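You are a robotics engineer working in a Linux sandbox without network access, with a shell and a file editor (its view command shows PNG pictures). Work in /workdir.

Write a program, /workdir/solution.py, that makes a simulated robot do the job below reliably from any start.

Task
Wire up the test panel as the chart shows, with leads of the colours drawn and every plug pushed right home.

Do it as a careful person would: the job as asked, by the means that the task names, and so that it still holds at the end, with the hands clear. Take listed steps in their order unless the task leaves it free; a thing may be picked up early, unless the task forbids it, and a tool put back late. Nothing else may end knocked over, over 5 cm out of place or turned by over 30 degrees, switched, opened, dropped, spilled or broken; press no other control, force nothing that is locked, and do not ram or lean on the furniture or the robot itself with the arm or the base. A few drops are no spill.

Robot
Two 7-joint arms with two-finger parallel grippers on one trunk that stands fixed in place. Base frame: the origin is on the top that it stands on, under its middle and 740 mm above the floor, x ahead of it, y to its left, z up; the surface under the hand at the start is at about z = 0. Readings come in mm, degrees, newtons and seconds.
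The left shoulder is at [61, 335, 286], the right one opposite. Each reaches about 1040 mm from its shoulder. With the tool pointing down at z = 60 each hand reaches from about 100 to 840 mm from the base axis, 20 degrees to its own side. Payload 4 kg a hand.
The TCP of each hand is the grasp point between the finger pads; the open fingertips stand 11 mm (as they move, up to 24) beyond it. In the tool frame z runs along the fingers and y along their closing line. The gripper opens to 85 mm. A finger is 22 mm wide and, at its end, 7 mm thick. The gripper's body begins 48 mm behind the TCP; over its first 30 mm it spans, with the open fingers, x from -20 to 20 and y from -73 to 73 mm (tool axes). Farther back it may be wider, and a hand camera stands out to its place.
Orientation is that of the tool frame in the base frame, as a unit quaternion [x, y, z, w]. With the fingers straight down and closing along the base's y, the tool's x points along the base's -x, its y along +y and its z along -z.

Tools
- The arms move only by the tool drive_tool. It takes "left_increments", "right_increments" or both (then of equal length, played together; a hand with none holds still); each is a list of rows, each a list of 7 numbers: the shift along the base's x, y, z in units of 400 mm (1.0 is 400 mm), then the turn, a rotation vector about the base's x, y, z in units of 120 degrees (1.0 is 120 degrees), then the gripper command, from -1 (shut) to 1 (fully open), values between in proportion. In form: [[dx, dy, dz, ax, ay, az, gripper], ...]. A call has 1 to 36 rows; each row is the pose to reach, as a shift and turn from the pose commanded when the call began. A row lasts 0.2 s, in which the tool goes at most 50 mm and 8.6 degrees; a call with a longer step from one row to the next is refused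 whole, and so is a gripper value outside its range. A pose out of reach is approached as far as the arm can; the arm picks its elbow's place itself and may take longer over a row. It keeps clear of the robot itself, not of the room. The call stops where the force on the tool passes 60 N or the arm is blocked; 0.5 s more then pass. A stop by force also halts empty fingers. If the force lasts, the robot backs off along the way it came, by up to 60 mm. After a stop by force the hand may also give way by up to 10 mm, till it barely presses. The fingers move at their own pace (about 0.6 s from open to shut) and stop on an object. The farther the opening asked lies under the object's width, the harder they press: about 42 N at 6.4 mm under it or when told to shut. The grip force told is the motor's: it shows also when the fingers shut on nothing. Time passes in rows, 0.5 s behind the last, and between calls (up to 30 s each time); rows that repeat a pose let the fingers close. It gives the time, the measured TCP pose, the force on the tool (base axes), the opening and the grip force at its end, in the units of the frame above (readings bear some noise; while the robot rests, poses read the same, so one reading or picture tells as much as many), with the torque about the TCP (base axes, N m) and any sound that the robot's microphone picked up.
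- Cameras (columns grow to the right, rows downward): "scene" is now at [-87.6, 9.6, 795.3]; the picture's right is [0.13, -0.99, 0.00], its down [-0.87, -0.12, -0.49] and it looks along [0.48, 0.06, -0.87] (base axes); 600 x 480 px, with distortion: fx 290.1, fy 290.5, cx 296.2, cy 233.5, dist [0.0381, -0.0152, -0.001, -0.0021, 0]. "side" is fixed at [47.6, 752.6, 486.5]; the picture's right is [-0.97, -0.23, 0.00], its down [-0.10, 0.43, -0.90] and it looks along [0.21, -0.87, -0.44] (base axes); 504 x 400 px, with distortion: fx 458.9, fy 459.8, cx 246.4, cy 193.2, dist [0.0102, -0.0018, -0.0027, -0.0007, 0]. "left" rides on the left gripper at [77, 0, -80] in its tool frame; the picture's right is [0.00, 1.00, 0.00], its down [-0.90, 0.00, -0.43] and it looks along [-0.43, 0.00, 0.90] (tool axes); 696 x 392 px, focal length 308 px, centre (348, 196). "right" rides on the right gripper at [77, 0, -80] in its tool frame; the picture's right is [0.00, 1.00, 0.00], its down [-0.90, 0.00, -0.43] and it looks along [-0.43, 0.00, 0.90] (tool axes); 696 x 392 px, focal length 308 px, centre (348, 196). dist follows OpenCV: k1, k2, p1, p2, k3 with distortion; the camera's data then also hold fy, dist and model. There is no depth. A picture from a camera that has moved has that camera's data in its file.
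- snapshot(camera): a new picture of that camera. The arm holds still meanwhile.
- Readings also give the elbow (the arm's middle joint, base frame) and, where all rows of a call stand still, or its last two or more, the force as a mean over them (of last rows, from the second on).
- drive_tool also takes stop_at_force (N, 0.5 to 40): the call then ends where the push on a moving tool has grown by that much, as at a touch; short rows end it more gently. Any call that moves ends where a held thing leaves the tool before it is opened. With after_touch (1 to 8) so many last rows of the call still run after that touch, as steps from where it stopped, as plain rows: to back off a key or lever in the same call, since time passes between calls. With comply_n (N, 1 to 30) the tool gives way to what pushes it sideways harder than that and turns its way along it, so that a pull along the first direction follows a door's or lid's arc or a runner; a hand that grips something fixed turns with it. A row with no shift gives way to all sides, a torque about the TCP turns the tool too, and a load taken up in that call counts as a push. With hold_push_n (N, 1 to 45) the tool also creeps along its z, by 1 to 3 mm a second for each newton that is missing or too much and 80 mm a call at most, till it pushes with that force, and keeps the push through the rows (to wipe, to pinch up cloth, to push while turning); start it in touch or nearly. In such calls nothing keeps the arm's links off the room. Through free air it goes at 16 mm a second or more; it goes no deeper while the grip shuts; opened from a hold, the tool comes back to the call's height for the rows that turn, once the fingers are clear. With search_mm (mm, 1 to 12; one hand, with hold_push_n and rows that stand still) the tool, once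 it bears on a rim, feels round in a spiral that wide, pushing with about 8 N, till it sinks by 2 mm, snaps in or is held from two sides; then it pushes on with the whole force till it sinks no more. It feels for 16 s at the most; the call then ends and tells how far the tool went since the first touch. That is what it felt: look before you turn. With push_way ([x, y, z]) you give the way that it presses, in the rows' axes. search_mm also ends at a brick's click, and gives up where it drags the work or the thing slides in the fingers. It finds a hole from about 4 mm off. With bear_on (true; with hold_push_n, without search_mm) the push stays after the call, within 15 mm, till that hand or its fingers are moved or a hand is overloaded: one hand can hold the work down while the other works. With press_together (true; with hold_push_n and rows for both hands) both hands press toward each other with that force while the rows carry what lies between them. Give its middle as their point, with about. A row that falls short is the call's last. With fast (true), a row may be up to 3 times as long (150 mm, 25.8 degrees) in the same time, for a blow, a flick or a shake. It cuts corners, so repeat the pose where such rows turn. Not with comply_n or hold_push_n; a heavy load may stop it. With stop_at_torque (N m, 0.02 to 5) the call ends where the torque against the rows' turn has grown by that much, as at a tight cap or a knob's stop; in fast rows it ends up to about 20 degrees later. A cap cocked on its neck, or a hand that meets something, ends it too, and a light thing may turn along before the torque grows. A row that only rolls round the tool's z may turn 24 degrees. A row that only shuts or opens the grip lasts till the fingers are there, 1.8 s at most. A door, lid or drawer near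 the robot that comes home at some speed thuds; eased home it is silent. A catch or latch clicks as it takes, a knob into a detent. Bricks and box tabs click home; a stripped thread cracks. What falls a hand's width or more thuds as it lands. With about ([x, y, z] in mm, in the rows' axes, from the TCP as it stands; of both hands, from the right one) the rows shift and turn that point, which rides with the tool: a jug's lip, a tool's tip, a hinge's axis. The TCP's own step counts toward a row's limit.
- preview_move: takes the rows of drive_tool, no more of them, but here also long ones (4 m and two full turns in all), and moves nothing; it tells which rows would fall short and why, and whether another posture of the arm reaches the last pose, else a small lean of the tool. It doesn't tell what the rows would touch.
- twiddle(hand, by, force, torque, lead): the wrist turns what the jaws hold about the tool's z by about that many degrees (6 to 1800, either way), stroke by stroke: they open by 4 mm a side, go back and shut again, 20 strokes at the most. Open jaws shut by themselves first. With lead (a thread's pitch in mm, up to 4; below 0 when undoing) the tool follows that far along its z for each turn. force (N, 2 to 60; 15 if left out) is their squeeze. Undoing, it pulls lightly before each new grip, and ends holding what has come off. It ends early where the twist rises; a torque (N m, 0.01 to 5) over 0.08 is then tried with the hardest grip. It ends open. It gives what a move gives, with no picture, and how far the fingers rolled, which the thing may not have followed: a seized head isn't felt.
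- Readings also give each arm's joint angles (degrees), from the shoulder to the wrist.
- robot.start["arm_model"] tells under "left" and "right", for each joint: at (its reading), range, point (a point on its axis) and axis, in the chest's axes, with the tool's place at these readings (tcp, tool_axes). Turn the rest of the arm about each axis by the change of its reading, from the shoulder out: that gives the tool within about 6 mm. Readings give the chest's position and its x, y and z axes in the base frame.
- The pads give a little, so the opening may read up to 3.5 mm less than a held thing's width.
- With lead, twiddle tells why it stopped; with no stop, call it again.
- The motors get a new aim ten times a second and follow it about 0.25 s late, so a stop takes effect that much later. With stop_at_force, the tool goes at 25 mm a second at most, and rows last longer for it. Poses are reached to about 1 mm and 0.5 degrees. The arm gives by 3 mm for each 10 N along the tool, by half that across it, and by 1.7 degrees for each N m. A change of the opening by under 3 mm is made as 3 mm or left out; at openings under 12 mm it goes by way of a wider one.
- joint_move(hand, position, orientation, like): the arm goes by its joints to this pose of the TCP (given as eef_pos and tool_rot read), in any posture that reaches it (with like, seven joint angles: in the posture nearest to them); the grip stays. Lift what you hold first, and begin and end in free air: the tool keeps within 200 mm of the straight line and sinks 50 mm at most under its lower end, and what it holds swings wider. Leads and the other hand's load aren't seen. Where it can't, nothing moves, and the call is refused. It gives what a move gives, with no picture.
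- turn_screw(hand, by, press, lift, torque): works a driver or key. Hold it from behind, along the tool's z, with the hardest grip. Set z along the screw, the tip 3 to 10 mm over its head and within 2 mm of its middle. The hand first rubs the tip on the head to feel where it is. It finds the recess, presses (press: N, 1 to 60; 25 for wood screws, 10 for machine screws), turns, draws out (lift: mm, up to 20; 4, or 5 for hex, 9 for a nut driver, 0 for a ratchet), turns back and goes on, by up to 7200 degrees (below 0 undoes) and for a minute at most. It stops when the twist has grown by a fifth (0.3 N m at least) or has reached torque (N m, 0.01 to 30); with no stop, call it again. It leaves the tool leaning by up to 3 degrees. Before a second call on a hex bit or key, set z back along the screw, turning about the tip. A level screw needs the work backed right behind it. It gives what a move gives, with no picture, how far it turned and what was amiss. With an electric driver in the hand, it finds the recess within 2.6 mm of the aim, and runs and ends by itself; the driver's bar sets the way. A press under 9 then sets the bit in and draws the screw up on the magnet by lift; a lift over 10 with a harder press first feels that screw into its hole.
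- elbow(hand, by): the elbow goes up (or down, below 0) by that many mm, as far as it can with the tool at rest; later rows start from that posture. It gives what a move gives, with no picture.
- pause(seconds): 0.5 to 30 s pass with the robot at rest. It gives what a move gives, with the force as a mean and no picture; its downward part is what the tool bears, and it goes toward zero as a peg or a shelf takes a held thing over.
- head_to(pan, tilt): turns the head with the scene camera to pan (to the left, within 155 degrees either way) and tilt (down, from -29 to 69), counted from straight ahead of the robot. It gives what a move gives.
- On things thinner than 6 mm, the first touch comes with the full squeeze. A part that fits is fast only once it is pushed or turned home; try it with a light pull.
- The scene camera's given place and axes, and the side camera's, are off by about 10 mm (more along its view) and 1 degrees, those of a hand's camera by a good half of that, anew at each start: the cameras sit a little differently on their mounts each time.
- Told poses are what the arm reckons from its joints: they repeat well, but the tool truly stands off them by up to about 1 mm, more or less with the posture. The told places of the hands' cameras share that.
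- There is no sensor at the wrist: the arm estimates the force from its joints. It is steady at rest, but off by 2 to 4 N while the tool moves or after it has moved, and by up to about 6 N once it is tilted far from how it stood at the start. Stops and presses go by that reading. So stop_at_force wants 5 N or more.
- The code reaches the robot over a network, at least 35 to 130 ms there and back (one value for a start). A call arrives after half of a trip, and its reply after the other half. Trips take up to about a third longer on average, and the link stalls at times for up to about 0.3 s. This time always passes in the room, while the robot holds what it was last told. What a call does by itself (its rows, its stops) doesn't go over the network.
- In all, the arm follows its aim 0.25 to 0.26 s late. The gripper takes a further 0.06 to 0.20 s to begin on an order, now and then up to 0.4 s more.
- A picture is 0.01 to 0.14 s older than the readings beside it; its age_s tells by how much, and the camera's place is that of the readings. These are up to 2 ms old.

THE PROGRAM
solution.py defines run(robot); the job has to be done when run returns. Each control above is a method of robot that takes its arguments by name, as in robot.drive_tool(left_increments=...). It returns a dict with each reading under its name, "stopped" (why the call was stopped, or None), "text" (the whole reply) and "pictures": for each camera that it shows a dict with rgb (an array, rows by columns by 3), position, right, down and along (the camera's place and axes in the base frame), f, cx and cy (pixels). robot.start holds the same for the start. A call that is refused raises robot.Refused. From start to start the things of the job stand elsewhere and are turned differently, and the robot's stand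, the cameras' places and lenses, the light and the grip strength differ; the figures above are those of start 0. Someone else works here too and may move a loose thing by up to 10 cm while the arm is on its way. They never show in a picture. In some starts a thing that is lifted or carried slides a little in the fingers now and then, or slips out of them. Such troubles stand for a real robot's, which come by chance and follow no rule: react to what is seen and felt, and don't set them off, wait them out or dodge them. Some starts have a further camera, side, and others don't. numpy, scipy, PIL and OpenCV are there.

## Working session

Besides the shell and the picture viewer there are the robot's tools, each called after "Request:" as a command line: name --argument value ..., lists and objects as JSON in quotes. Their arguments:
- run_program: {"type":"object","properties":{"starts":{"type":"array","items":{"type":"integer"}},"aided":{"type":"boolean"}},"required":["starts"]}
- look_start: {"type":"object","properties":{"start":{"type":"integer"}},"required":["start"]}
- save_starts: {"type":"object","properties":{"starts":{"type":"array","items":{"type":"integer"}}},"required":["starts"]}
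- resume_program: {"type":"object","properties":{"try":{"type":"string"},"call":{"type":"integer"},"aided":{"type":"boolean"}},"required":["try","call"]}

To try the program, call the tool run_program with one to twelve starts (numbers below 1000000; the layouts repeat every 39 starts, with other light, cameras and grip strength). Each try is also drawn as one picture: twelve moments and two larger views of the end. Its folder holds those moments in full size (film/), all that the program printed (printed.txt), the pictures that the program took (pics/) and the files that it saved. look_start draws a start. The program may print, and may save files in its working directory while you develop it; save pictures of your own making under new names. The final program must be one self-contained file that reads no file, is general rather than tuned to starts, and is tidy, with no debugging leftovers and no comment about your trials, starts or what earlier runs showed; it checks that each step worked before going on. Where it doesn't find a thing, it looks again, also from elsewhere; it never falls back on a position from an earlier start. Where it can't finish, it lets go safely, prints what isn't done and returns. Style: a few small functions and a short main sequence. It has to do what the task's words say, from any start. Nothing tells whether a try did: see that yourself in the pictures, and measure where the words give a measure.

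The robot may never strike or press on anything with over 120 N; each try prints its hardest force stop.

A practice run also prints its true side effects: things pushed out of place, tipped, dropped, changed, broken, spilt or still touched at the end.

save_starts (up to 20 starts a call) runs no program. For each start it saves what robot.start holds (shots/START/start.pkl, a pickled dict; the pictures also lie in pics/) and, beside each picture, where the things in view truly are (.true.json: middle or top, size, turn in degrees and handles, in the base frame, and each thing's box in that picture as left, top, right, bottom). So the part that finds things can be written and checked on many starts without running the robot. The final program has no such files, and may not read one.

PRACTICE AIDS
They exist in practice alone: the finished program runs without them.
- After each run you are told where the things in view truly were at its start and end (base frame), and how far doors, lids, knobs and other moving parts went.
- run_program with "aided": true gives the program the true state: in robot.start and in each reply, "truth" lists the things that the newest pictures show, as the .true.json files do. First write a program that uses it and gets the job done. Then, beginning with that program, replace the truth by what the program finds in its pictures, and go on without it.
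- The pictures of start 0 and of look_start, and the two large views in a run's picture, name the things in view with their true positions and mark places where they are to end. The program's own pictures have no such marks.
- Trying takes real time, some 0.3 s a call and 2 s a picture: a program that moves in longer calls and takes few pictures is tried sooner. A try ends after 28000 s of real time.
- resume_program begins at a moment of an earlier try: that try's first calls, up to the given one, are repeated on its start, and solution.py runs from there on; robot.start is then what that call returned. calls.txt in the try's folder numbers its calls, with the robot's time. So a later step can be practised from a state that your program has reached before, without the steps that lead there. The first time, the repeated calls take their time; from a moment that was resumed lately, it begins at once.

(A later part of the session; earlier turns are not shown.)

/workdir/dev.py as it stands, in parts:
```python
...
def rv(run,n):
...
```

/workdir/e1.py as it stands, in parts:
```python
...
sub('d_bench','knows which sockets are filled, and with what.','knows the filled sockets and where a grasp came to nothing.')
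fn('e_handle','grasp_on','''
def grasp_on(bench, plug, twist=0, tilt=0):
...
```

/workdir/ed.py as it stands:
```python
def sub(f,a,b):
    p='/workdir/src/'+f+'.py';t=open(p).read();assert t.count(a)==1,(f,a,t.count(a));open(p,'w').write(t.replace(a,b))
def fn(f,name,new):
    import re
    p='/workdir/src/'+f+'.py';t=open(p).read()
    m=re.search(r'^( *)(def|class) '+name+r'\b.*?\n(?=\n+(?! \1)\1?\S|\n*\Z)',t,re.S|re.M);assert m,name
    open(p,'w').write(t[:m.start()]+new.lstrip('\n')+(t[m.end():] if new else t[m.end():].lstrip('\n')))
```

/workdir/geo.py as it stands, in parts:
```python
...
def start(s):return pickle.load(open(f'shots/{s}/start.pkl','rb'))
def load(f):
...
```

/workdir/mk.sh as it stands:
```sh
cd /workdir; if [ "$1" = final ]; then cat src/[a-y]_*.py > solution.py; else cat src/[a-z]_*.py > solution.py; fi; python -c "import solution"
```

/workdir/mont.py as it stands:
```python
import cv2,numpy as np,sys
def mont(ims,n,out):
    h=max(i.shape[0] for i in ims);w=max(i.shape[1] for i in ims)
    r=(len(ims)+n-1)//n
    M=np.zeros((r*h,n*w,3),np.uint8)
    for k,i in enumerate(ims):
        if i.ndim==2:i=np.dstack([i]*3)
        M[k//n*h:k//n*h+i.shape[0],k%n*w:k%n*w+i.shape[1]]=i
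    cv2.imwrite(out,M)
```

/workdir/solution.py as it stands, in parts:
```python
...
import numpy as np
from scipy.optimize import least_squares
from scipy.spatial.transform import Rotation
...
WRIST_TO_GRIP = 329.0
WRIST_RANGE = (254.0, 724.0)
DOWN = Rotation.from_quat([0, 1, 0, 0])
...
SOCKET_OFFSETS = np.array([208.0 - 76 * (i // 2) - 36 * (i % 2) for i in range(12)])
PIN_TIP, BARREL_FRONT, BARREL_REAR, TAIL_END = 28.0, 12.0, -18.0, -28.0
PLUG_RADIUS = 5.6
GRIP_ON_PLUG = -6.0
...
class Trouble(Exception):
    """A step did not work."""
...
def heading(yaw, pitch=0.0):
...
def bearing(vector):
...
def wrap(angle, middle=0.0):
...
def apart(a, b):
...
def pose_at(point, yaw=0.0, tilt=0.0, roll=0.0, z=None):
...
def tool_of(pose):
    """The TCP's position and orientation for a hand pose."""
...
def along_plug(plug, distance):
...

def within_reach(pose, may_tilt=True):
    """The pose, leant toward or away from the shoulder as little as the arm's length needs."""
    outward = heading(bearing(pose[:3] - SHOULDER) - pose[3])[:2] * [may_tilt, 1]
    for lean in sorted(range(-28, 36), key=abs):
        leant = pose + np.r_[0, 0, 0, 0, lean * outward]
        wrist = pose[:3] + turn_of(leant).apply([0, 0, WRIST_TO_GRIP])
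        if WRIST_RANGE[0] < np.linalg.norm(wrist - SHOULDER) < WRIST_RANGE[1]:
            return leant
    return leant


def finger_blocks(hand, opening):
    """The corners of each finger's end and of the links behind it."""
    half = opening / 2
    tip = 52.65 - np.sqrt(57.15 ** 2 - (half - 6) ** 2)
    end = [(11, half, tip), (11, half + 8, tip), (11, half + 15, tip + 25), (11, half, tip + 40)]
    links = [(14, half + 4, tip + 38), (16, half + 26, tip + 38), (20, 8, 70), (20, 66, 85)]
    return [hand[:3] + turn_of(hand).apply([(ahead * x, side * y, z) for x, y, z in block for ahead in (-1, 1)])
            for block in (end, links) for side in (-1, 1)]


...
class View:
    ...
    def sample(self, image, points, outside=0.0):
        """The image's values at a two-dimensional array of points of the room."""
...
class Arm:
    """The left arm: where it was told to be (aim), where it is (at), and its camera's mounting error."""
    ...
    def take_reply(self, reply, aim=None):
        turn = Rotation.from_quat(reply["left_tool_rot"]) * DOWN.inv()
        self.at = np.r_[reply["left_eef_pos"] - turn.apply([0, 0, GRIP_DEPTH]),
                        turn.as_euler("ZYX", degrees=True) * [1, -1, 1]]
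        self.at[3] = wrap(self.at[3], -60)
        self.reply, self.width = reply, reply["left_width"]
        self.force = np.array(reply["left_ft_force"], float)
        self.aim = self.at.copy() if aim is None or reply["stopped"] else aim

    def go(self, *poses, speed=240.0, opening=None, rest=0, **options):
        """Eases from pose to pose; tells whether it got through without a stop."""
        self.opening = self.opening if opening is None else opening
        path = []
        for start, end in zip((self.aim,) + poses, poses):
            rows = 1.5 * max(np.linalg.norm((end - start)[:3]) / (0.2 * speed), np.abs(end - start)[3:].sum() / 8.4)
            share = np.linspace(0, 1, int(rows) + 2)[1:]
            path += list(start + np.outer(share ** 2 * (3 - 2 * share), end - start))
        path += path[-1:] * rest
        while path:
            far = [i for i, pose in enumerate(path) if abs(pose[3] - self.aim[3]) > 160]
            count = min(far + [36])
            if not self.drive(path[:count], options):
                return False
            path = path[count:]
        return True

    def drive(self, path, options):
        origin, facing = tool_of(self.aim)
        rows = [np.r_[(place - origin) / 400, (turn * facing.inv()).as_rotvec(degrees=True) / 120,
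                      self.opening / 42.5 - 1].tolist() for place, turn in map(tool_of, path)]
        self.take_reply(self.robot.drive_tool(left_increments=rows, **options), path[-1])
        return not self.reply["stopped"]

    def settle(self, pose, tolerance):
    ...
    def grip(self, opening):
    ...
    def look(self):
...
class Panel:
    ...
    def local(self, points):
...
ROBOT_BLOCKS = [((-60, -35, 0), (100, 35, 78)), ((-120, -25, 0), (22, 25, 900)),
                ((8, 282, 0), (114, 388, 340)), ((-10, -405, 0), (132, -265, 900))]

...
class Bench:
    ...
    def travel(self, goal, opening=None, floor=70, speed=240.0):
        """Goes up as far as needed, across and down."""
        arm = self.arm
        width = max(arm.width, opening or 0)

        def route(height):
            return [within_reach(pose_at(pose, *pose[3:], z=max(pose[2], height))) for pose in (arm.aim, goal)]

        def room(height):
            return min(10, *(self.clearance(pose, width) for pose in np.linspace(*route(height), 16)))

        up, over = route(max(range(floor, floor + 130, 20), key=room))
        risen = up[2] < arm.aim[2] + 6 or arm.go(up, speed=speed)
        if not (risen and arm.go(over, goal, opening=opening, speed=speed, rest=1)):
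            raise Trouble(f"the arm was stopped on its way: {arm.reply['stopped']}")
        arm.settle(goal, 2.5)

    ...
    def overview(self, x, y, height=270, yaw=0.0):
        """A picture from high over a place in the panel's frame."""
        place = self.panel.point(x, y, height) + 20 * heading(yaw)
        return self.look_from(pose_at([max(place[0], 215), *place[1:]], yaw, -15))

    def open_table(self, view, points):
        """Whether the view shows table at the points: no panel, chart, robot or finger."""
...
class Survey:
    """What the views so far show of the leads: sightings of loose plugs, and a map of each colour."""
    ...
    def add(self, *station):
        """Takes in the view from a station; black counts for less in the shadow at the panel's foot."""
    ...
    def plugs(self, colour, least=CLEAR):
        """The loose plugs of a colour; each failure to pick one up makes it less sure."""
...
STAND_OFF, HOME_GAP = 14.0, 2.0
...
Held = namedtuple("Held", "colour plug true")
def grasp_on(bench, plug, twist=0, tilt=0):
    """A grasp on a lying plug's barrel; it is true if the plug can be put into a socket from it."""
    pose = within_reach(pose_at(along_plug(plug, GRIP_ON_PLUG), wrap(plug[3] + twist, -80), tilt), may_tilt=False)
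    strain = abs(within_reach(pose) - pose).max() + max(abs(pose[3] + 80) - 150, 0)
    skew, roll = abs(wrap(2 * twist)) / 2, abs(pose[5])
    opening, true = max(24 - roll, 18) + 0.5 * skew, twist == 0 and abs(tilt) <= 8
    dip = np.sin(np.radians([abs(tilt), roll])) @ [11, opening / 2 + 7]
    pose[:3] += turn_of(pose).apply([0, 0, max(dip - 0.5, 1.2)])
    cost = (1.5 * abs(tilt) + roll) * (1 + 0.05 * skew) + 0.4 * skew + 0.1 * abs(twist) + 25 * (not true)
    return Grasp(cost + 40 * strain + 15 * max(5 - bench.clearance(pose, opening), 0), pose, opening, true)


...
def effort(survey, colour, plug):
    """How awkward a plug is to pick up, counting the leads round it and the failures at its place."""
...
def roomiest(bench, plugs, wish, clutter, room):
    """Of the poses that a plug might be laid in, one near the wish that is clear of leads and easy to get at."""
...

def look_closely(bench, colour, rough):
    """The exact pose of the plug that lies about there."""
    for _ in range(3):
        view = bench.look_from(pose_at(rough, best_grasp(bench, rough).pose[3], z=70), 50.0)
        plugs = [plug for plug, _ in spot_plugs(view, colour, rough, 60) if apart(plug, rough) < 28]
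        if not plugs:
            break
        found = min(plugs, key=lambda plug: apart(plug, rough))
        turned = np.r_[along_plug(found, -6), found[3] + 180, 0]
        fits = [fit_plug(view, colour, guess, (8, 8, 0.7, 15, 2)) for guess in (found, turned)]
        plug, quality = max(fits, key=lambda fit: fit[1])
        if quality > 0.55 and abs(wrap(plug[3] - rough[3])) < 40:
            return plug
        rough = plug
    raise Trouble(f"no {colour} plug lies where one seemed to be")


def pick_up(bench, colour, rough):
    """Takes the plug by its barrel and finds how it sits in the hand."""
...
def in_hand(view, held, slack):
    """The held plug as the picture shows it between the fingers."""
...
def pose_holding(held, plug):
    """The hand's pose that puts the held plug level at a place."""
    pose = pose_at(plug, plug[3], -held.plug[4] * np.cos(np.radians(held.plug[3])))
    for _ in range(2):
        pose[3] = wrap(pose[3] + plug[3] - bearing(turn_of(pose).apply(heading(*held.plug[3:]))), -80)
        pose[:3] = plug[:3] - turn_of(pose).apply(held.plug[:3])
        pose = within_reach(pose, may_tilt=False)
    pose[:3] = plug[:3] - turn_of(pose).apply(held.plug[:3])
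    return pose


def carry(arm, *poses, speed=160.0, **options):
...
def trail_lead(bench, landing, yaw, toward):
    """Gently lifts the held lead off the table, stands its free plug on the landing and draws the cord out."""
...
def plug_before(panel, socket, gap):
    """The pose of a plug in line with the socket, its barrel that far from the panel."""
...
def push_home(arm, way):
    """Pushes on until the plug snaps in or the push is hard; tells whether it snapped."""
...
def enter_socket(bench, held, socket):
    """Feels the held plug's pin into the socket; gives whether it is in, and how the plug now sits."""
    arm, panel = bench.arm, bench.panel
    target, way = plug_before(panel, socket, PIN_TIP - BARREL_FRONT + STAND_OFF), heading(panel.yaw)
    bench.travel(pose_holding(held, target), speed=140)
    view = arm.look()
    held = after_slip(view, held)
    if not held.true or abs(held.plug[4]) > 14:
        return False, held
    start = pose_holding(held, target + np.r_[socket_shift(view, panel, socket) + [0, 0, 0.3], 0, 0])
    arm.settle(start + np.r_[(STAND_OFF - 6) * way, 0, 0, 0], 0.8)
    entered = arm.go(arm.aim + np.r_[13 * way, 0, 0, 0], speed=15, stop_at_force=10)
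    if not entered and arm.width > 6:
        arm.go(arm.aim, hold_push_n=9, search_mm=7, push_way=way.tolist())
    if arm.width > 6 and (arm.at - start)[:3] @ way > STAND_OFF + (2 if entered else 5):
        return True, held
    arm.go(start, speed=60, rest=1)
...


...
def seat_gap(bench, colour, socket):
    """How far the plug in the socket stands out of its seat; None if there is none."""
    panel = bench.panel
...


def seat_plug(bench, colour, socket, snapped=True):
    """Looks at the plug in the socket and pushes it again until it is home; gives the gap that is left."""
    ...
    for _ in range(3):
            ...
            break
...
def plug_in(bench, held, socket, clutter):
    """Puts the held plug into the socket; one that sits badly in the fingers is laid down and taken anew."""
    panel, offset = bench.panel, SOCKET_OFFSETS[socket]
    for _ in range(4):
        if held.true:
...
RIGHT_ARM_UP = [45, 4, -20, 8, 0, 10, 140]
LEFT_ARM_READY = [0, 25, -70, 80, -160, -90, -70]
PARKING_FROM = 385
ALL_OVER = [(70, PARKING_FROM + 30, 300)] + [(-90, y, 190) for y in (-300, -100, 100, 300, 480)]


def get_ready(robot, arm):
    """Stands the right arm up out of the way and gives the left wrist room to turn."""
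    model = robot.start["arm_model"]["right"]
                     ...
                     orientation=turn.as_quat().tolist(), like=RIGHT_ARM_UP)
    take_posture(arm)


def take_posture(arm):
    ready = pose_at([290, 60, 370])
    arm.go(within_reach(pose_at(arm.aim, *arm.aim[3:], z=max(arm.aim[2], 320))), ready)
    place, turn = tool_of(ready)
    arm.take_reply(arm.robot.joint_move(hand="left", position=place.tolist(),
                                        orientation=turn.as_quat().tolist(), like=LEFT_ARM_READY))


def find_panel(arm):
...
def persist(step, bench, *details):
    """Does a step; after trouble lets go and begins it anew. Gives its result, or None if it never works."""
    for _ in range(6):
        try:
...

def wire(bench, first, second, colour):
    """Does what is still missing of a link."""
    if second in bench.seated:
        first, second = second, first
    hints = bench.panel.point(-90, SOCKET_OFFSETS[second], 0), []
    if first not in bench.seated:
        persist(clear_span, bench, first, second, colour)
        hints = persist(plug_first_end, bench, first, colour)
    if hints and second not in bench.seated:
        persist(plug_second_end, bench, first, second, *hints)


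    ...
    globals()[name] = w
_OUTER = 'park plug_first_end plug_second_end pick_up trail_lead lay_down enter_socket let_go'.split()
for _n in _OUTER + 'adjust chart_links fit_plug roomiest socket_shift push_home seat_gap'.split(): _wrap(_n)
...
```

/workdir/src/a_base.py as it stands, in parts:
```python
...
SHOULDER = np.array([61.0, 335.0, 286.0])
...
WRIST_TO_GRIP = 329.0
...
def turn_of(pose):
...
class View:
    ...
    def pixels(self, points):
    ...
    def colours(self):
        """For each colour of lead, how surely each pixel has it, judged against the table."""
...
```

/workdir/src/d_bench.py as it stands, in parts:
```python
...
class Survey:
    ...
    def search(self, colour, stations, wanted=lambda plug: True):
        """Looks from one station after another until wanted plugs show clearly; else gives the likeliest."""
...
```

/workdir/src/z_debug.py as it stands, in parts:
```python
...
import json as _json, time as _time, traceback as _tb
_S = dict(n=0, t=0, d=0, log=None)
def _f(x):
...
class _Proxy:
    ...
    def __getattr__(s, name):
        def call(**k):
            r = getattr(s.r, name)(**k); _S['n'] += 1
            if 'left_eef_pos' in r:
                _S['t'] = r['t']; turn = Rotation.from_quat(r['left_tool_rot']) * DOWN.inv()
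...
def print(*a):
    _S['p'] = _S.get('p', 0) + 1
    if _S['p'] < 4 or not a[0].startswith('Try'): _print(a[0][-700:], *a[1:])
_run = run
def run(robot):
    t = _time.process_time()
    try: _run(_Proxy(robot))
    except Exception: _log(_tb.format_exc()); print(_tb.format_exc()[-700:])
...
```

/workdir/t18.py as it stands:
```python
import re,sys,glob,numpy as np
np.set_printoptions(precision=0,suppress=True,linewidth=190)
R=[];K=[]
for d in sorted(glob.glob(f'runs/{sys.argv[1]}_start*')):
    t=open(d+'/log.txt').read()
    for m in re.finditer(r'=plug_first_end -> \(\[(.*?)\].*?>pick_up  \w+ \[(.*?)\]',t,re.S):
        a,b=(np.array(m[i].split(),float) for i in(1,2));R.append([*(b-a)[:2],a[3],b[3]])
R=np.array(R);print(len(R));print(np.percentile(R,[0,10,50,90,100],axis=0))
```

```bash
cd /workdir && awk '$1>=381 && $1<=400' runs/012_start54/log.txt | grep -v fit_plug | cut -c1-150; awk '$1>=382 && $1<=392' runs/012_start54/moves.txt | cut -c1-330; cat > t19.py <<'E'
exec(open('dev.py').read())
import re
R=[]
for d in glob.glob('runs/012_start*'):
    for l in open(d+'/moves.txt'):
        p=np.array(re.search(r'\[(.*?)\]',l)[1].split(),float);q=np.array(l.split(' q ')[1].split()[:7],float)
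        R.append([np.linalg.norm(p[:3]+turn_of(p).apply([0,0,WRIST_TO_GRIP])-SHOULDER),*q])
R=np.array(R);print(R[np.argsort(R[:,4])][:14:1].round().astype(int).tolist());print(R.min(0),R.max(0))
import pickle;print(pickle.load(open('shots/3/start.pkl','rb'))['arm_model']['left']['range'])
ims=[]
for a in ['012_47/171','012_47/177','012_47/179','012_47/183']:
    run,n=a.split('/');v=rv(run,int(n));m=v.pixels(np.array([390,-170 if int(n)<178 else -190,5.6])).round().astype(int);k=3 if int(n)<178 else 2;h=180//k
    for im in ((255*(v.rgb[...,::-1]/255)**.6),np.dstack([v.colours['black']*255]*3)):
        ims.append(cv2.warpAffine(im.astype(np.uint8),np.array([[-k,0,k*(m[0]+h)],[0,-k,k*(m[1]+h*.7)]],float),(360,360),flags=cv2.INTER_CUBIC))
mont(ims,4,'v/m.png')
E
rm -f v/m.png; python t19.py
```

```text
382 703s  =seat_gap  yellow 9 -> -0.35
382 703s =plug_first_end -> ([280.5 -356.9 5.6 -127.1 0.0] ([409.3 361.6 5.6 156.0 0.0] [613.3 370.6 5.6 12.0 0.0]))
382 703s >plug_second_end  9 11 [280.5 -356.9 5.6 -127.1 0.0] ([409.3 361.6 5.6 156.0 0.0] [613.3 370.6 5.6 12.0 0.0])
384 706s  survey yel(-115 -243 -84 96)
384 706s  >pick_up  yellow [310.1 -342.9 5.6 -84.0 0.0]
393 722s  =pick_up -> (yellow [6.5 0.1 -1.6 0.3 -0.1] True)
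393 722s  >enter_socket  (yellow [6.5 0.1 -1.6 0.3 -0.1] True) 11
396 728s   =socket_shift v396 P[425.0 -99.6 0.1] 11 -> [0.0 0.0 0.0]
398 732s  =enter_socket -> (True (yellow [6.5 0.1 -1.6 0.3 -0.1] True))
383 706s [325.1 -306.9 230.1 -0.1 -11.4 -9.1] F [-2.5 1.5 1.1] w 85.30 q 52 65 -60 22 -140 -98 -75
385 710s [321.1 -314.5 189.2 -21.0 -7.9 -7.0] F [-1.3 3.1 1.6] w 50.30 q 63 72 -58 2 -133 -107 -47 left hand out of reach, approached as far as the arm can: row 7 (row 7: joint 4 at its end (1 is at the shoulder); short by 6.0 mm and 3.0 degrees)
386 714s [316.7 -320.3 155.7 -38.5 -4.5 -5.1] F [-1.6 2.6 0.2] w 50.30 q 66 75 -78 1 -109 -106 -30 left hand out of reach, approached as far as the arm can: row 6 (row 6: joint 3, 4 at its end (1 is at the shoulder); short by 6.0 mm and 3.0 degrees)
387 718s [310.2 -342.6 71.0 -83.8 2.0 0.4] F [-1.8 3.4 1.0] w 50.30 q 59 79 -78 26 -106 -92 -1
389 719s [309.4 -336.2 27.4 -82.5 -0.2 -0.3] F [-2.0 1.7 1.0] w 24.50 q 60 83 -77 25 -105 -91 -1
391 721s [309.4 -336.5 7.5 -82.5 -0.2 -0.3] F [-2.6 3.0 1.0] w 24.50 q 59 84 -76 26 -105 -90 -2
392 722s [309.4 -336.5 7.5 -82.5 -0.2 -0.3] F [-2.5 3.0 1.1] w 11.60 q 59 84 -76 26 -105 -90 -2
[[739, 61, 84, -54, 1, -127, -96, -62], [739, 62, 84, -53, 1, -127, -96, -62], [739, 61, 84, -72, 1, -109, -96, -62], [739, 66, 75, -78, 1, -109, -106, -30], [739, 61, 84, -72, 2, -109, -96, -63], [738, 61, 84, -53, 2, -127, -96, -62], [739, 63, 72, -58, 2, -133, -107, -47], [738, 60, 84, -72, 4, -109, -96, -64], [738, 60, 83, -53, 5, -127, -95, -64], [737, 59, 82, -54, 8, -127, -94, -65], [737, 59, 83, -72, 8, -110, -95, -67], [736, 59, 82, -54, 9, -127, -94, -66], [736, 59, 82, -54, 9, -127, -93, -66], [736, 58, 83, -77, 10, -104, -94, -68]]
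[ 254.7 -107.     6.  -133.     1.  -175.  -116.  -143. ] [739.11  69.    90.     4.   143.    15.    96.   155.  ]
[[-175.0, 175.0], [-126.0, 126.0], [-175.0, 175.0], [2.0, 145.0], [-175.0, 175.0], [-117.0, 117.0], [-175.0, 175.0]]
```

View /workdir/v/m.png

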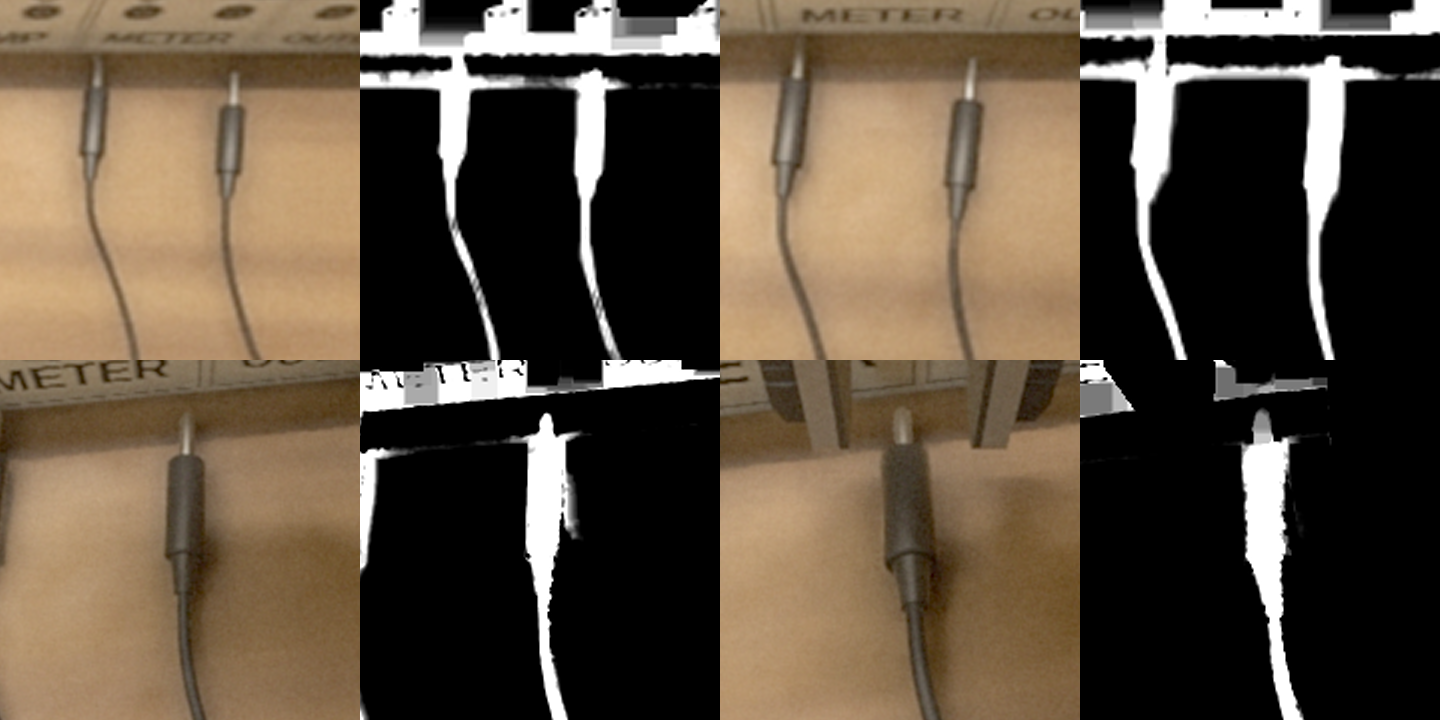

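```bash
cd /workdir && cat src/[a-y]_*.py > solution.py && cat >> solution.py <<'E'

def run(robot):
    import re
    np.set_printoptions(precision=0,suppress=True)
    arm=Arm(robot)
    def right(Q):
        model = robot.start["arm_model"]["right"]
        place, turn = np.array(model["tcp"]), Rotation.from_matrix(np.transpose(model["tool_axes"]))
        for axis, point, was, angle in reversed(list(zip(model["axis"], model["point"], model["at"], Q))):
            joint = Rotation.from_rotvec(np.multiply(axis, angle - was), degrees=True)
            place, turn = joint.apply(place - point) + point, joint * turn
        try:
            r=robot.joint_move(hand="right", position=(place + robot.start["chest position"]).tolist(),orientation=turn.as_quat().tolist(), like=Q)
            print(Q,np.array(r['right_elbow']),np.array(r['right_eef_pos']),np.array(r['right_joint angles']))
        except robot.Refused as e:print(Q,place,e)
    def left(p):
        ready = pose_at(p);arm.go(ready);place, turn = tool_of(ready)
        try:
            arm.take_reply(robot.joint_move(hand="left", position=place.tolist(),orientation=turn.as_quat().tolist(), like=LEFT_ARM_READY));print(p,np.array(arm.reply['left_joint angles']));return True
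        except robot.Refused as e:print(p,e)
    def room():
        o=[]
        for y,z,yaw in [(-335,30,-90),(-335,150,-90),(-335,30,0),(-335,150,0),(-260,30,-90),(-260,150,0)]:
            arm.go(pose_at([270,y,200],yaw),pose_at([270,y,z],yaw))
            t=robot.preview_move(left_increments=[[-k*10/400,0,0,0,0,0,1] for k in range(1,20)])['text']
            m=re.search(r'rows? (\d+)',t);o.append(270-10*int(m[1]) if m else t[:60]);arm.go(pose_at([270,y,200],yaw))
        print(o)
    right([45,4,-20,8,0,10,140])
    for p in ([290,60,370],[290,60,370],[360,140,400],[400,220,420]):
        if left(p):break
    room()
    for Q in ([0,-14,-20,14,0,10,140],):
        arm.go(pose_at([290,60,370]));right(Q);room()
E
```

```text
(no output)
```

Request:
run_program --starts '[52]'

```text
start 52: the program ran to its end; ended at 102 s after 43 calls; force stops 0; side effects: none; picture: runs/013_start52/film.png
truly, at the start (base frame, mm): red patch lead middle [258.0, 273.0, 3.0]; red banana plug middle [339.0, 337.0, 6.0], turned -68.0 degrees; red banana plug middle [360.0, 283.0, 6.0], turned -68.0 degrees; red patch lead middle [177.0, -57.0, 3.0]; red banana plug middle [267.0, -8.0, 6.0], turned -78.0 degrees; red banana plug middle [279.0, -64.0, 6.0], turned -78.0 degrees; yellow patch lead middle [175.0, -253.0, 4.0]; yellow banana plug middle [273.0, -282.0, 6.0], turned -121.0 degrees; yellow banana plug middle [244.0, -329.0, 6.0], turned -126.0 degrees; yellow patch lead middle [139.0, 58.0, 3.0]; yellow banana plug middle [231.0, 104.0, 6.0], turned -80.0 degrees; yellow banana plug middle [241.0, 46.0, 6.0], turned -80.0 degrees; blue patch lead middle [125.0, 208.0, 3.0]; blue banana plug middle [226.0, 225.0, 6.0], turned -97.0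 degrees; blue banana plug middle [219.0, 168.0, 6.0], turned -97.0 degrees; black patch lead middle [157.0, -183.0, 3.0]
truly, at the end (base frame, mm): red patch lead middle [258.0, 273.0, 3.0]; red banana plug middle [339.0, 337.0, 6.0], turned -68.0 degrees; red banana plug middle [360.0, 283.0, 6.0], turned -68.0 degrees; red patch lead middle [177.0, -57.0, 3.0]; red banana plug middle [267.0, -8.0, 6.0], turned -78.0 degrees; red banana plug middle [279.0, -64.0, 6.0], turned -78.0 degrees; yellow patch lead middle [175.0, -253.0, 4.0]; yellow banana plug middle [273.0, -282.0, 6.0], turned -121.0 degrees; yellow banana plug middle [244.0, -329.0, 6.0], turned -126.0 degrees; yellow patch lead middle [139.0, 58.0, 3.0]; yellow banana plug middle [231.0, 104.0, 6.0], turned -80.0 degrees; yellow banana plug middle [241.0, 46.0, 6.0], turned -80.0 degrees; blue patch lead middle [125.0, 208.0, 3.0]; blue banana plug middle [226.0, 225.0, 6.0], turned -97.0 degrees; blue banana plug middle [219.0, 168.0, 6.0], turned -97.0 degrees; black patch lead middle [157.0, -183.0, 3.0]
[45, 4, -20, 8, 0, 10, 140] [  84. -315.  706.] [ 166. -157. 1301.] [ 44.   4. -22.   7.   2.  11. 139.]
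[290, 60, 370] it found no way there; nothing moved
[290, 60, 370] [  -6.   16.  -74.   84. -164.  -91.  -67.]
[180, 190, 210, 220, 120, 160]
[0, -14, -20, 14, 0, 10, 140] [ -44. -338.  693.] [  -4. -260. 1309.] [  1. -14. -22.  15.   5.  10. 137.]
[180, 180, 210, 200, 120, 180]
```

```bash
cd /workdir && cat >> t18.py <<'E'
R[:,3]=(R[:,3]-R[:,2]+180)%360-180
print(R[np.argsort(R[:,3])].round().astype(int).tolist())
E
python t18.py 012
```

```text
Traceback (most recent call last):
  File "/workdir/t18.py", line 5, in <module>
    t=open(d+'/log.txt').read()
      ~~~~^^^^^^^^^^^^^^
FileNotFoundError: [Errno 2] No such file or directory: 'runs/012_start52/log.txt'
```

```bash
cd /workdir && touch runs/012_start52/log.txt; python t18.py 012 | tr -d ' '
```

```text
54
[[-9.5.-127.-96.]
[6.10.-115.-90.]
[15.19.-111.-54.]
[25.47.-111.-48.]
[88.62.-100.150.]]
[[88,47,-111,-99],[-9,6,-111,15],[-5,32,-111,15],[4,47,-113,17],[6,57,-111,21],[5,58,-111,21],[6,54,-111,21],[8,60,-111,21],[15,46,-117,21],[3,44,-108,24],[12,39,-100,28],[24,41,-111,33],[6,41,-111,33],[15,33,-111,39],[10,31,-103,43],[30,14,-127,43],[15,8,-111,45],[13,34,-111,45],[21,15,-111,45],[14,13,-111,45],[9,36,-111,51],[15,20,-111,51],[25,16,-115,55],[18,13,-111,57],[17,14,-111,57],[19,12,-111,57],[14,23,-111,57],[16,14,-111,57],[18,14,-111,57],[20,21,-111,57],[19,9,-111,57],[16,22,-111,57],[15,21,-111,57],[15,22,-111,57],[14,20,-111,57],[18,14,-111,57],[16,14,-111,57],[25,5,-111,57],[15,24,-111,57],[17,14,-111,57],[17,25,-111,57],[18,14,-111,57],[15,14,-106,58],[15,17,-106,58],[17,13,-113,59],[31,17,-115,61],[15,28,-111,63],[26,18,-111,63],[18,15,-113,65],[16,8,-115,67],[15,14,-127,67],[16,9,-117,75],[45,62,-112,76],[15,11,-112,88]]
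```

```bash
cd /workdir && cat > e2.py <<'E'
from ed import *
sub('a_base','(254.0, 724.0)','(246.0, 730.0)')
sub('a_base','from scipy.optimize','from scipy.interpolate import make_interp_spline\nfrom scipy.optimize')
sub('a_base','def within_reach(pose, may_tilt=True):','def within_reach(pose, may_tilt=True, spare=10):')
sub('a_base','WRIST_RANGE[0] < np.linalg.norm(wrist - SHOULDER) < WRIST_RANGE[1]:\n            return leant\n    return leant','WRIST_RANGE[0] + spare < np.linalg.norm(wrist - SHOULDER) < WRIST_RANGE[1] - spare:\n            return leant\n    return leant')
sub('a_base','''        self.aim = self.at.copy() if aim is None or reply["stopped"] else aim
''','''        self.stopped = reply["stopped"] or ("out of reach" if "out of reach" in reply["text"] else None)
        self.aim = self.at.copy() if aim is None or self.stopped else aim
''')
sub('a_base','''        path = []
        for start, end in zip((self.aim,) + poses, poses):
            rows = 1.5 * max(np.linalg.norm((end - start)[:3]) / (0.2 * speed), np.abs(end - start)[3:].sum() / 8.4)
            share = np.linspace(0, 1, int(rows) + 2)[1:]
            path += list(start + np.outer(share ** 2 * (3 - 2 * share), end - start))
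''','''        path = [row for start, end in zip((self.aim,) + poses, poses) for row in eased(start, end, speed)]
''')
sub('a_base','''        return not self.reply["stopped"]
''','''        return not self.stopped or not self.reply["stopped"] and np.abs(self.at - path[-1]).max() < 5
''')
sub('a_base','''def finger_blocks(''','''def eased(start, end, speed):
    """The poses, one for each row of 0.2 s, that lead smoothly to the end and stay within reach."""
    way = np.array([start] + [within_reach(pose, spare=0) for pose in np.linspace(start, end, 7)[1:]])
    steps = np.abs(np.diff(way, axis=0))
    rows = 9 * max(np.linalg.norm(steps[:, :3], axis=1).max() / (0.2 * speed), steps[:, 3:].sum(1).max() / 8.4)
    share = np.linspace(0, 1, int(rows) + 2)[1:]
    return make_interp_spline(np.linspace(0, 1, 7), way, k=1)(share ** 2 * (3 - 2 * share))


def finger_blocks(''')
sub('d_bench','(132, -265, 900)','(140, -265, 900)')
sub('d_bench','''        if not (risen and arm.go(over, goal, opening=opening, speed=speed, rest=1)):
            raise Trouble(f"the arm was stopped on its way: {arm.reply['stopped']}")''','''        if not (risen and arm.go(over, opening=opening, speed=speed) and arm.go(goal, speed=0.6 * speed, rest=1)):
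            raise Trouble(f"the arm did not get through: {arm.stopped}")''')
sub('d_bench','max(place[0], 215)','max(place[0], 215 if place[1] > -215 else 240)')
sub('e_handle',"{arm.reply['stopped']}","{arm.stopped}")
sub('e_handle','''    pose = within_reach(pose_at(along_plug(plug, GRIP_ON_PLUG), wrap(plug[3] + twist, -80), tilt), may_tilt=False)
    strain = abs(within_reach(pose) - pose).max() + max(abs(pose[3] + 80) - 150, 0)
    skew, roll = abs(wrap(2 * twist)) / 2, abs(pose[5])
''','''    pose = within_reach(pose_at(along_plug(plug, GRIP_ON_PLUG), wrap(plug[3] + twist, -80), tilt), False, spare=4)
    skew, roll = abs(wrap(2 * twist)) / 2, abs(pose[5])
    strain = abs(within_reach(pose, spare=4) - pose).max() + max(abs(pose[3] + 80) - 150, 0) + max(roll - 13, 0) / 4
''')
sub('e_handle','''def look_closely(''','''def cord_behind(bench, view, colour, plug):
    """How plainly a cord leads away over the table from the plug's tail, from 0 to 1."""
    rays = along_plug(plug, TAIL_END) + heading(plug[3] + np.r_[130:231:2])[:, None] * np.r_[6:34:2][:, None]
    return (view.sample(view.colours[colour], rays) * bench.open_table(view, rays)).mean(1).max()


def look_closely(''')
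sub('e_handle','key=lambda fit: fit[1])','key=lambda fit: fit[1] + 0.4 * cord_behind(bench, view, colour, fit[0]))')
sub('e_handle','''    """The hand's pose that puts the held plug level at a place."""''','''    """The hand's pose that puts the held plug level at a place, with reach to spare for a push."""''')
sub('e_handle','''    for _ in range(2):
        pose[3] = wrap(pose[3] + plug[3] - bearing(turn_of(pose).apply(heading(*held.plug[3:]))), -80)
        pose[:3] = plug[:3] -''','''    for push in (35, 0):
        pose[3] = wrap(pose[3] + plug[3] - bearing(turn_of(pose).apply(heading(*held.plug[3:]))), -80)
        pose[:3] = along_plug(plug, push) -''')
sub('e_handle','''    entered = arm.go(arm.aim + np.r_[13 * way, 0, 0, 0], speed=15, stop_at_force=10)
    if not entered and arm.width > 6:
        arm.go(arm.aim, hold_push_n=9, search_mm=7, push_way=way.tolist())
    if arm.width > 6 and (arm.at - start)[:3] @ way > STAND_OFF + (2 if entered else 5):''','''    arm.go(arm.aim + np.r_[14 * way, 0, 0, 0], speed=15, stop_at_force=10)
    if arm.width > 6 and (arm.at - start)[:3] @ way < STAND_OFF + 4.5:
        arm.go(arm.aim, hold_push_n=10, search_mm=7, push_way=way.tolist())
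    if arm.width > 6 and (arm.at - start)[:3] @ way >= STAND_OFF + 4.5:''')
fn('e_handle','seat_plug','''
def grip_seated(bench, colour, socket, gap=0.0):
    """Takes hold of the plug that stands in a socket; None if the fingers find none."""
    arm, held = bench.arm, Held(colour, np.r_[8.0, 0, -1, 0, 0], True)
    pose = pose_holding(held, plug_before(bench.panel, socket, gap))
    bench.travel(pose + [0, 0, 22, 0, 0, 0], 24, floor=65)
    arm.go(pose, speed=40, stop_at_force=10)
    arm.grip(0)
    if arm.width > 9:
        return held
    arm.grip(24)
    return None


def seat_plug(bench, colour, socket, snapped=True):
    """Looks at the plug in the socket and pushes it again until it is home; gives the gap left, None for no plug."""
    for _ in range(3):
        gap = seat_gap(bench, colour, socket)
        if snapped and gap is not None and gap < HOME_GAP:
            break
        if not grip_seated(bench, colour, socket, gap or 0.0):
            return None
        push_home(bench.arm, heading(bench.panel.yaw))
        snapped = True
    return gap or 0.0


def pull_out(bench, socket):
    """Draws a plug straight out of its socket, and keeps hold of it."""
    arm, way = bench.arm, heading(bench.panel.yaw)
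    held = grip_seated(bench, bench.seated[socket], socket)
    if held:
        carry(arm, arm.aim - np.r_[45 * way, 0, 0, 0], speed=15)
    del bench.seated[socket]
    if not held:
        raise Trouble(f"socket {socket + 1} has lost its plug")
    return in_hand(arm.look(), held, (3, 1, 0.25, 0.5, 2))
''')
sub('e_handle','None if there is none."""','None if the picture does not tell."""')
fn('f_task','get_ready','''
def swing(robot, hand, place, turn, joints):
    """A move by the joints; it is asked for again if no way is found."""
    for tries_left in reversed(range(8)):
        try:
            return robot.joint_move(hand=hand, position=place.tolist(), orientation=turn.as_quat().tolist(), like=joints)
        except robot.Refused:
            if not tries_left:
                raise


def stow_right_arm(robot):
    """Stands the right arm straight up, out of the left one's way."""
    model = robot.start["arm_model"]["right"]
    place, turn = np.array(model["tcp"]), Rotation.from_matrix(np.transpose(model["tool_axes"]))
    for axis, point, was, angle in reversed(list(zip(model["axis"], model["point"], model["at"], RIGHT_ARM_UP))):
        joint = Rotation.from_rotvec(np.multiply(axis, angle - was), degrees=True)
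        place, turn = joint.apply(place - point) + point, joint * turn
    swing(robot, "right", place + robot.start["chest position"], turn, RIGHT_ARM_UP)
''')
fn('f_task','take_posture','''
def take_posture(arm):
    """Brings the left arm into the posture in which its wrist has most room to turn."""
    ready = pose_at([290, 60, 370])
    arm.go(within_reach(pose_at(arm.aim, *arm.aim[3:], z=max(arm.aim[2], 320))))
    arm.go(ready)
    arm.take_reply(swing(arm.robot, "left", *tool_of(ready), LEFT_ARM_READY))
''')
sub('f_task','        get_ready(robot, arm)\n','        stow_right_arm(robot)\n        take_posture(arm)\n')
fn('f_task','plug_first_end','''
def choose_lead(survey, colour):
    """The plug to begin a link with: easy to take, well to the left, and rather not one that is parked."""
    def cost(plug):
        x, y, _ = survey.bench.panel.local(plug[:3])
        return effort(survey, colour, plug) - 0.2 * y + 250 * (y > PARKING_FROM - 30 and x > -40)

    return min(survey.search(colour, ALL_OVER), key=cost)


def choose_landing(bench, socket, clutter):
    """Where the free plug of the lead in this socket had best come to lie, and the cord's bearing to there."""
    panel, offset = bench.panel, SOCKET_OFFSETS[socket]
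    before = panel.point(-50, offset, 0)
    spots = [np.r_[place, bearing(place - before) + CORD_CURL, 0]
             for x, y in product(range(-175, -5, 15), range(-185, -50, 15))
             if 110 < apart(place := panel.point(x, offset + y, PLUG_RADIUS), before) < 185]
    landing = roomiest(bench, spots, panel.point(-100, offset - 155, 0), clutter, 45)[:3]
    return landing, wrap(bearing(landing - before), -90)


def plug_first_end(bench, socket, colour):
    """Plugs a lead in, anew if it is in already, with its other plug on free table.

    Gives that plug's likely place, and where plugs of its colour lay before.
    """
    survey, seat = Survey(bench).add(-120, SOCKET_OFFSETS[socket] - 90), plug_before(bench.panel, socket, 30)
    plug = seat if socket in bench.seated else choose_lead(survey, colour)
    clutter = survey.clutter(colour, plug)
    landing, outward = choose_landing(bench, socket, clutter)
    held = pull_out(bench, socket) if socket in bench.seated else pick_up(bench, colour, plug)
    trail_lead(bench, landing + 50 * heading(outward), min(outward + 180, 50), pose_holding(held, seat))
    plug_in(bench, held, socket, clutter)
    return landing, survey.plugs(colour, 0)
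''')
sub('f_task','PARKING_FROM = 385\n','PARKING_FROM = 385\nCORD_CURL = 45\n')
sub('f_task','for _ in range(6):','for _ in range(4):')
fn('f_task','wire','''
def wire(bench, first, second, colour):
    """Does what is still missing of a link; a lead whose free plug is not to be had is laid out anew."""
    if second in bench.seated:
        first, second = second, first
    if first not in bench.seated:
        persist(clear_span, bench, first, second, colour)
    for _ in range(3):
        if second not in bench.seated and (hints := persist(plug_first_end, bench, first, colour)):
            persist(plug_second_end, bench, first, second, *hints)
''')
sub('z_debug',"enter_socket let_go'","enter_socket let_go pull_out grip_seated'")
E
python e2.py && sh mk.sh && awk 'length>120' solution.py | cut -c1-80 | head -4
```

```text
            return robot.joint_move(hand=hand, position=place.tolist(), orientat
    if isinstance(x, np.ndarray): return '[' + ' '.join('%.1f' % v for v in x) +
_OUTER = 'park plug_first_end plug_second_end pick_up trail_lead lay_down enter_
    with open('views.txt', 'a') as f: f.write(_json.dumps([_S['n'], v.hand.tolis
```

```bash
cd /workdir && python - <<'E'
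from ed import *
sub('f_task','''            return robot.joint_move(hand=hand, position=place.tolist(), orientation=turn.as_quat().tolist(), like=joints)''','''            return robot.joint_move(hand=hand, position=place.tolist(), orientation=turn.as_quat().tolist(),
                                    like=joints)''')
sub('z_debug',"            r = getattr(s.r, name)(**k); _S['n'] += 1\n","""            rows = k.get('left_increments', [])
            drop = len(rows) > 8 and rows[0][6] == -1 and _S.get('w', 0) > 6 and _S['rng'].random() < _DROP
            if drop:
                i = _S['rng'].integers(3, min(len(rows), 27)); k['left_increments'] = rows[:i] + [rows[i - 1][:6] + [-.5]] * 4 + [rows[i - 1]] * 4
            r = getattr(s.r, name)(**k); _S['n'] += 1; _S['w'] = r.get('left_width', _S.get('w'))
            if drop: r = dict(r, stopped='x' * 28 + 'INJECTED at ' + _f(np.array(r['left_eef_pos'])))
""")
sub('z_debug',"    t = _time.process_time()\n","    t = _time.process_time(); _S['rng'] = np.random.default_rng(int(robot.start['pictures']['left']['rgb'].sum()))\n")
sub('z_debug',"_S = dict(","_DROP = 0.07\n_S = dict(")
sub('z_debug',"_S['p'] < 4 or","_S['p'] < 0 or")
E
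sh mk.sh
```

```text
(no output)
```

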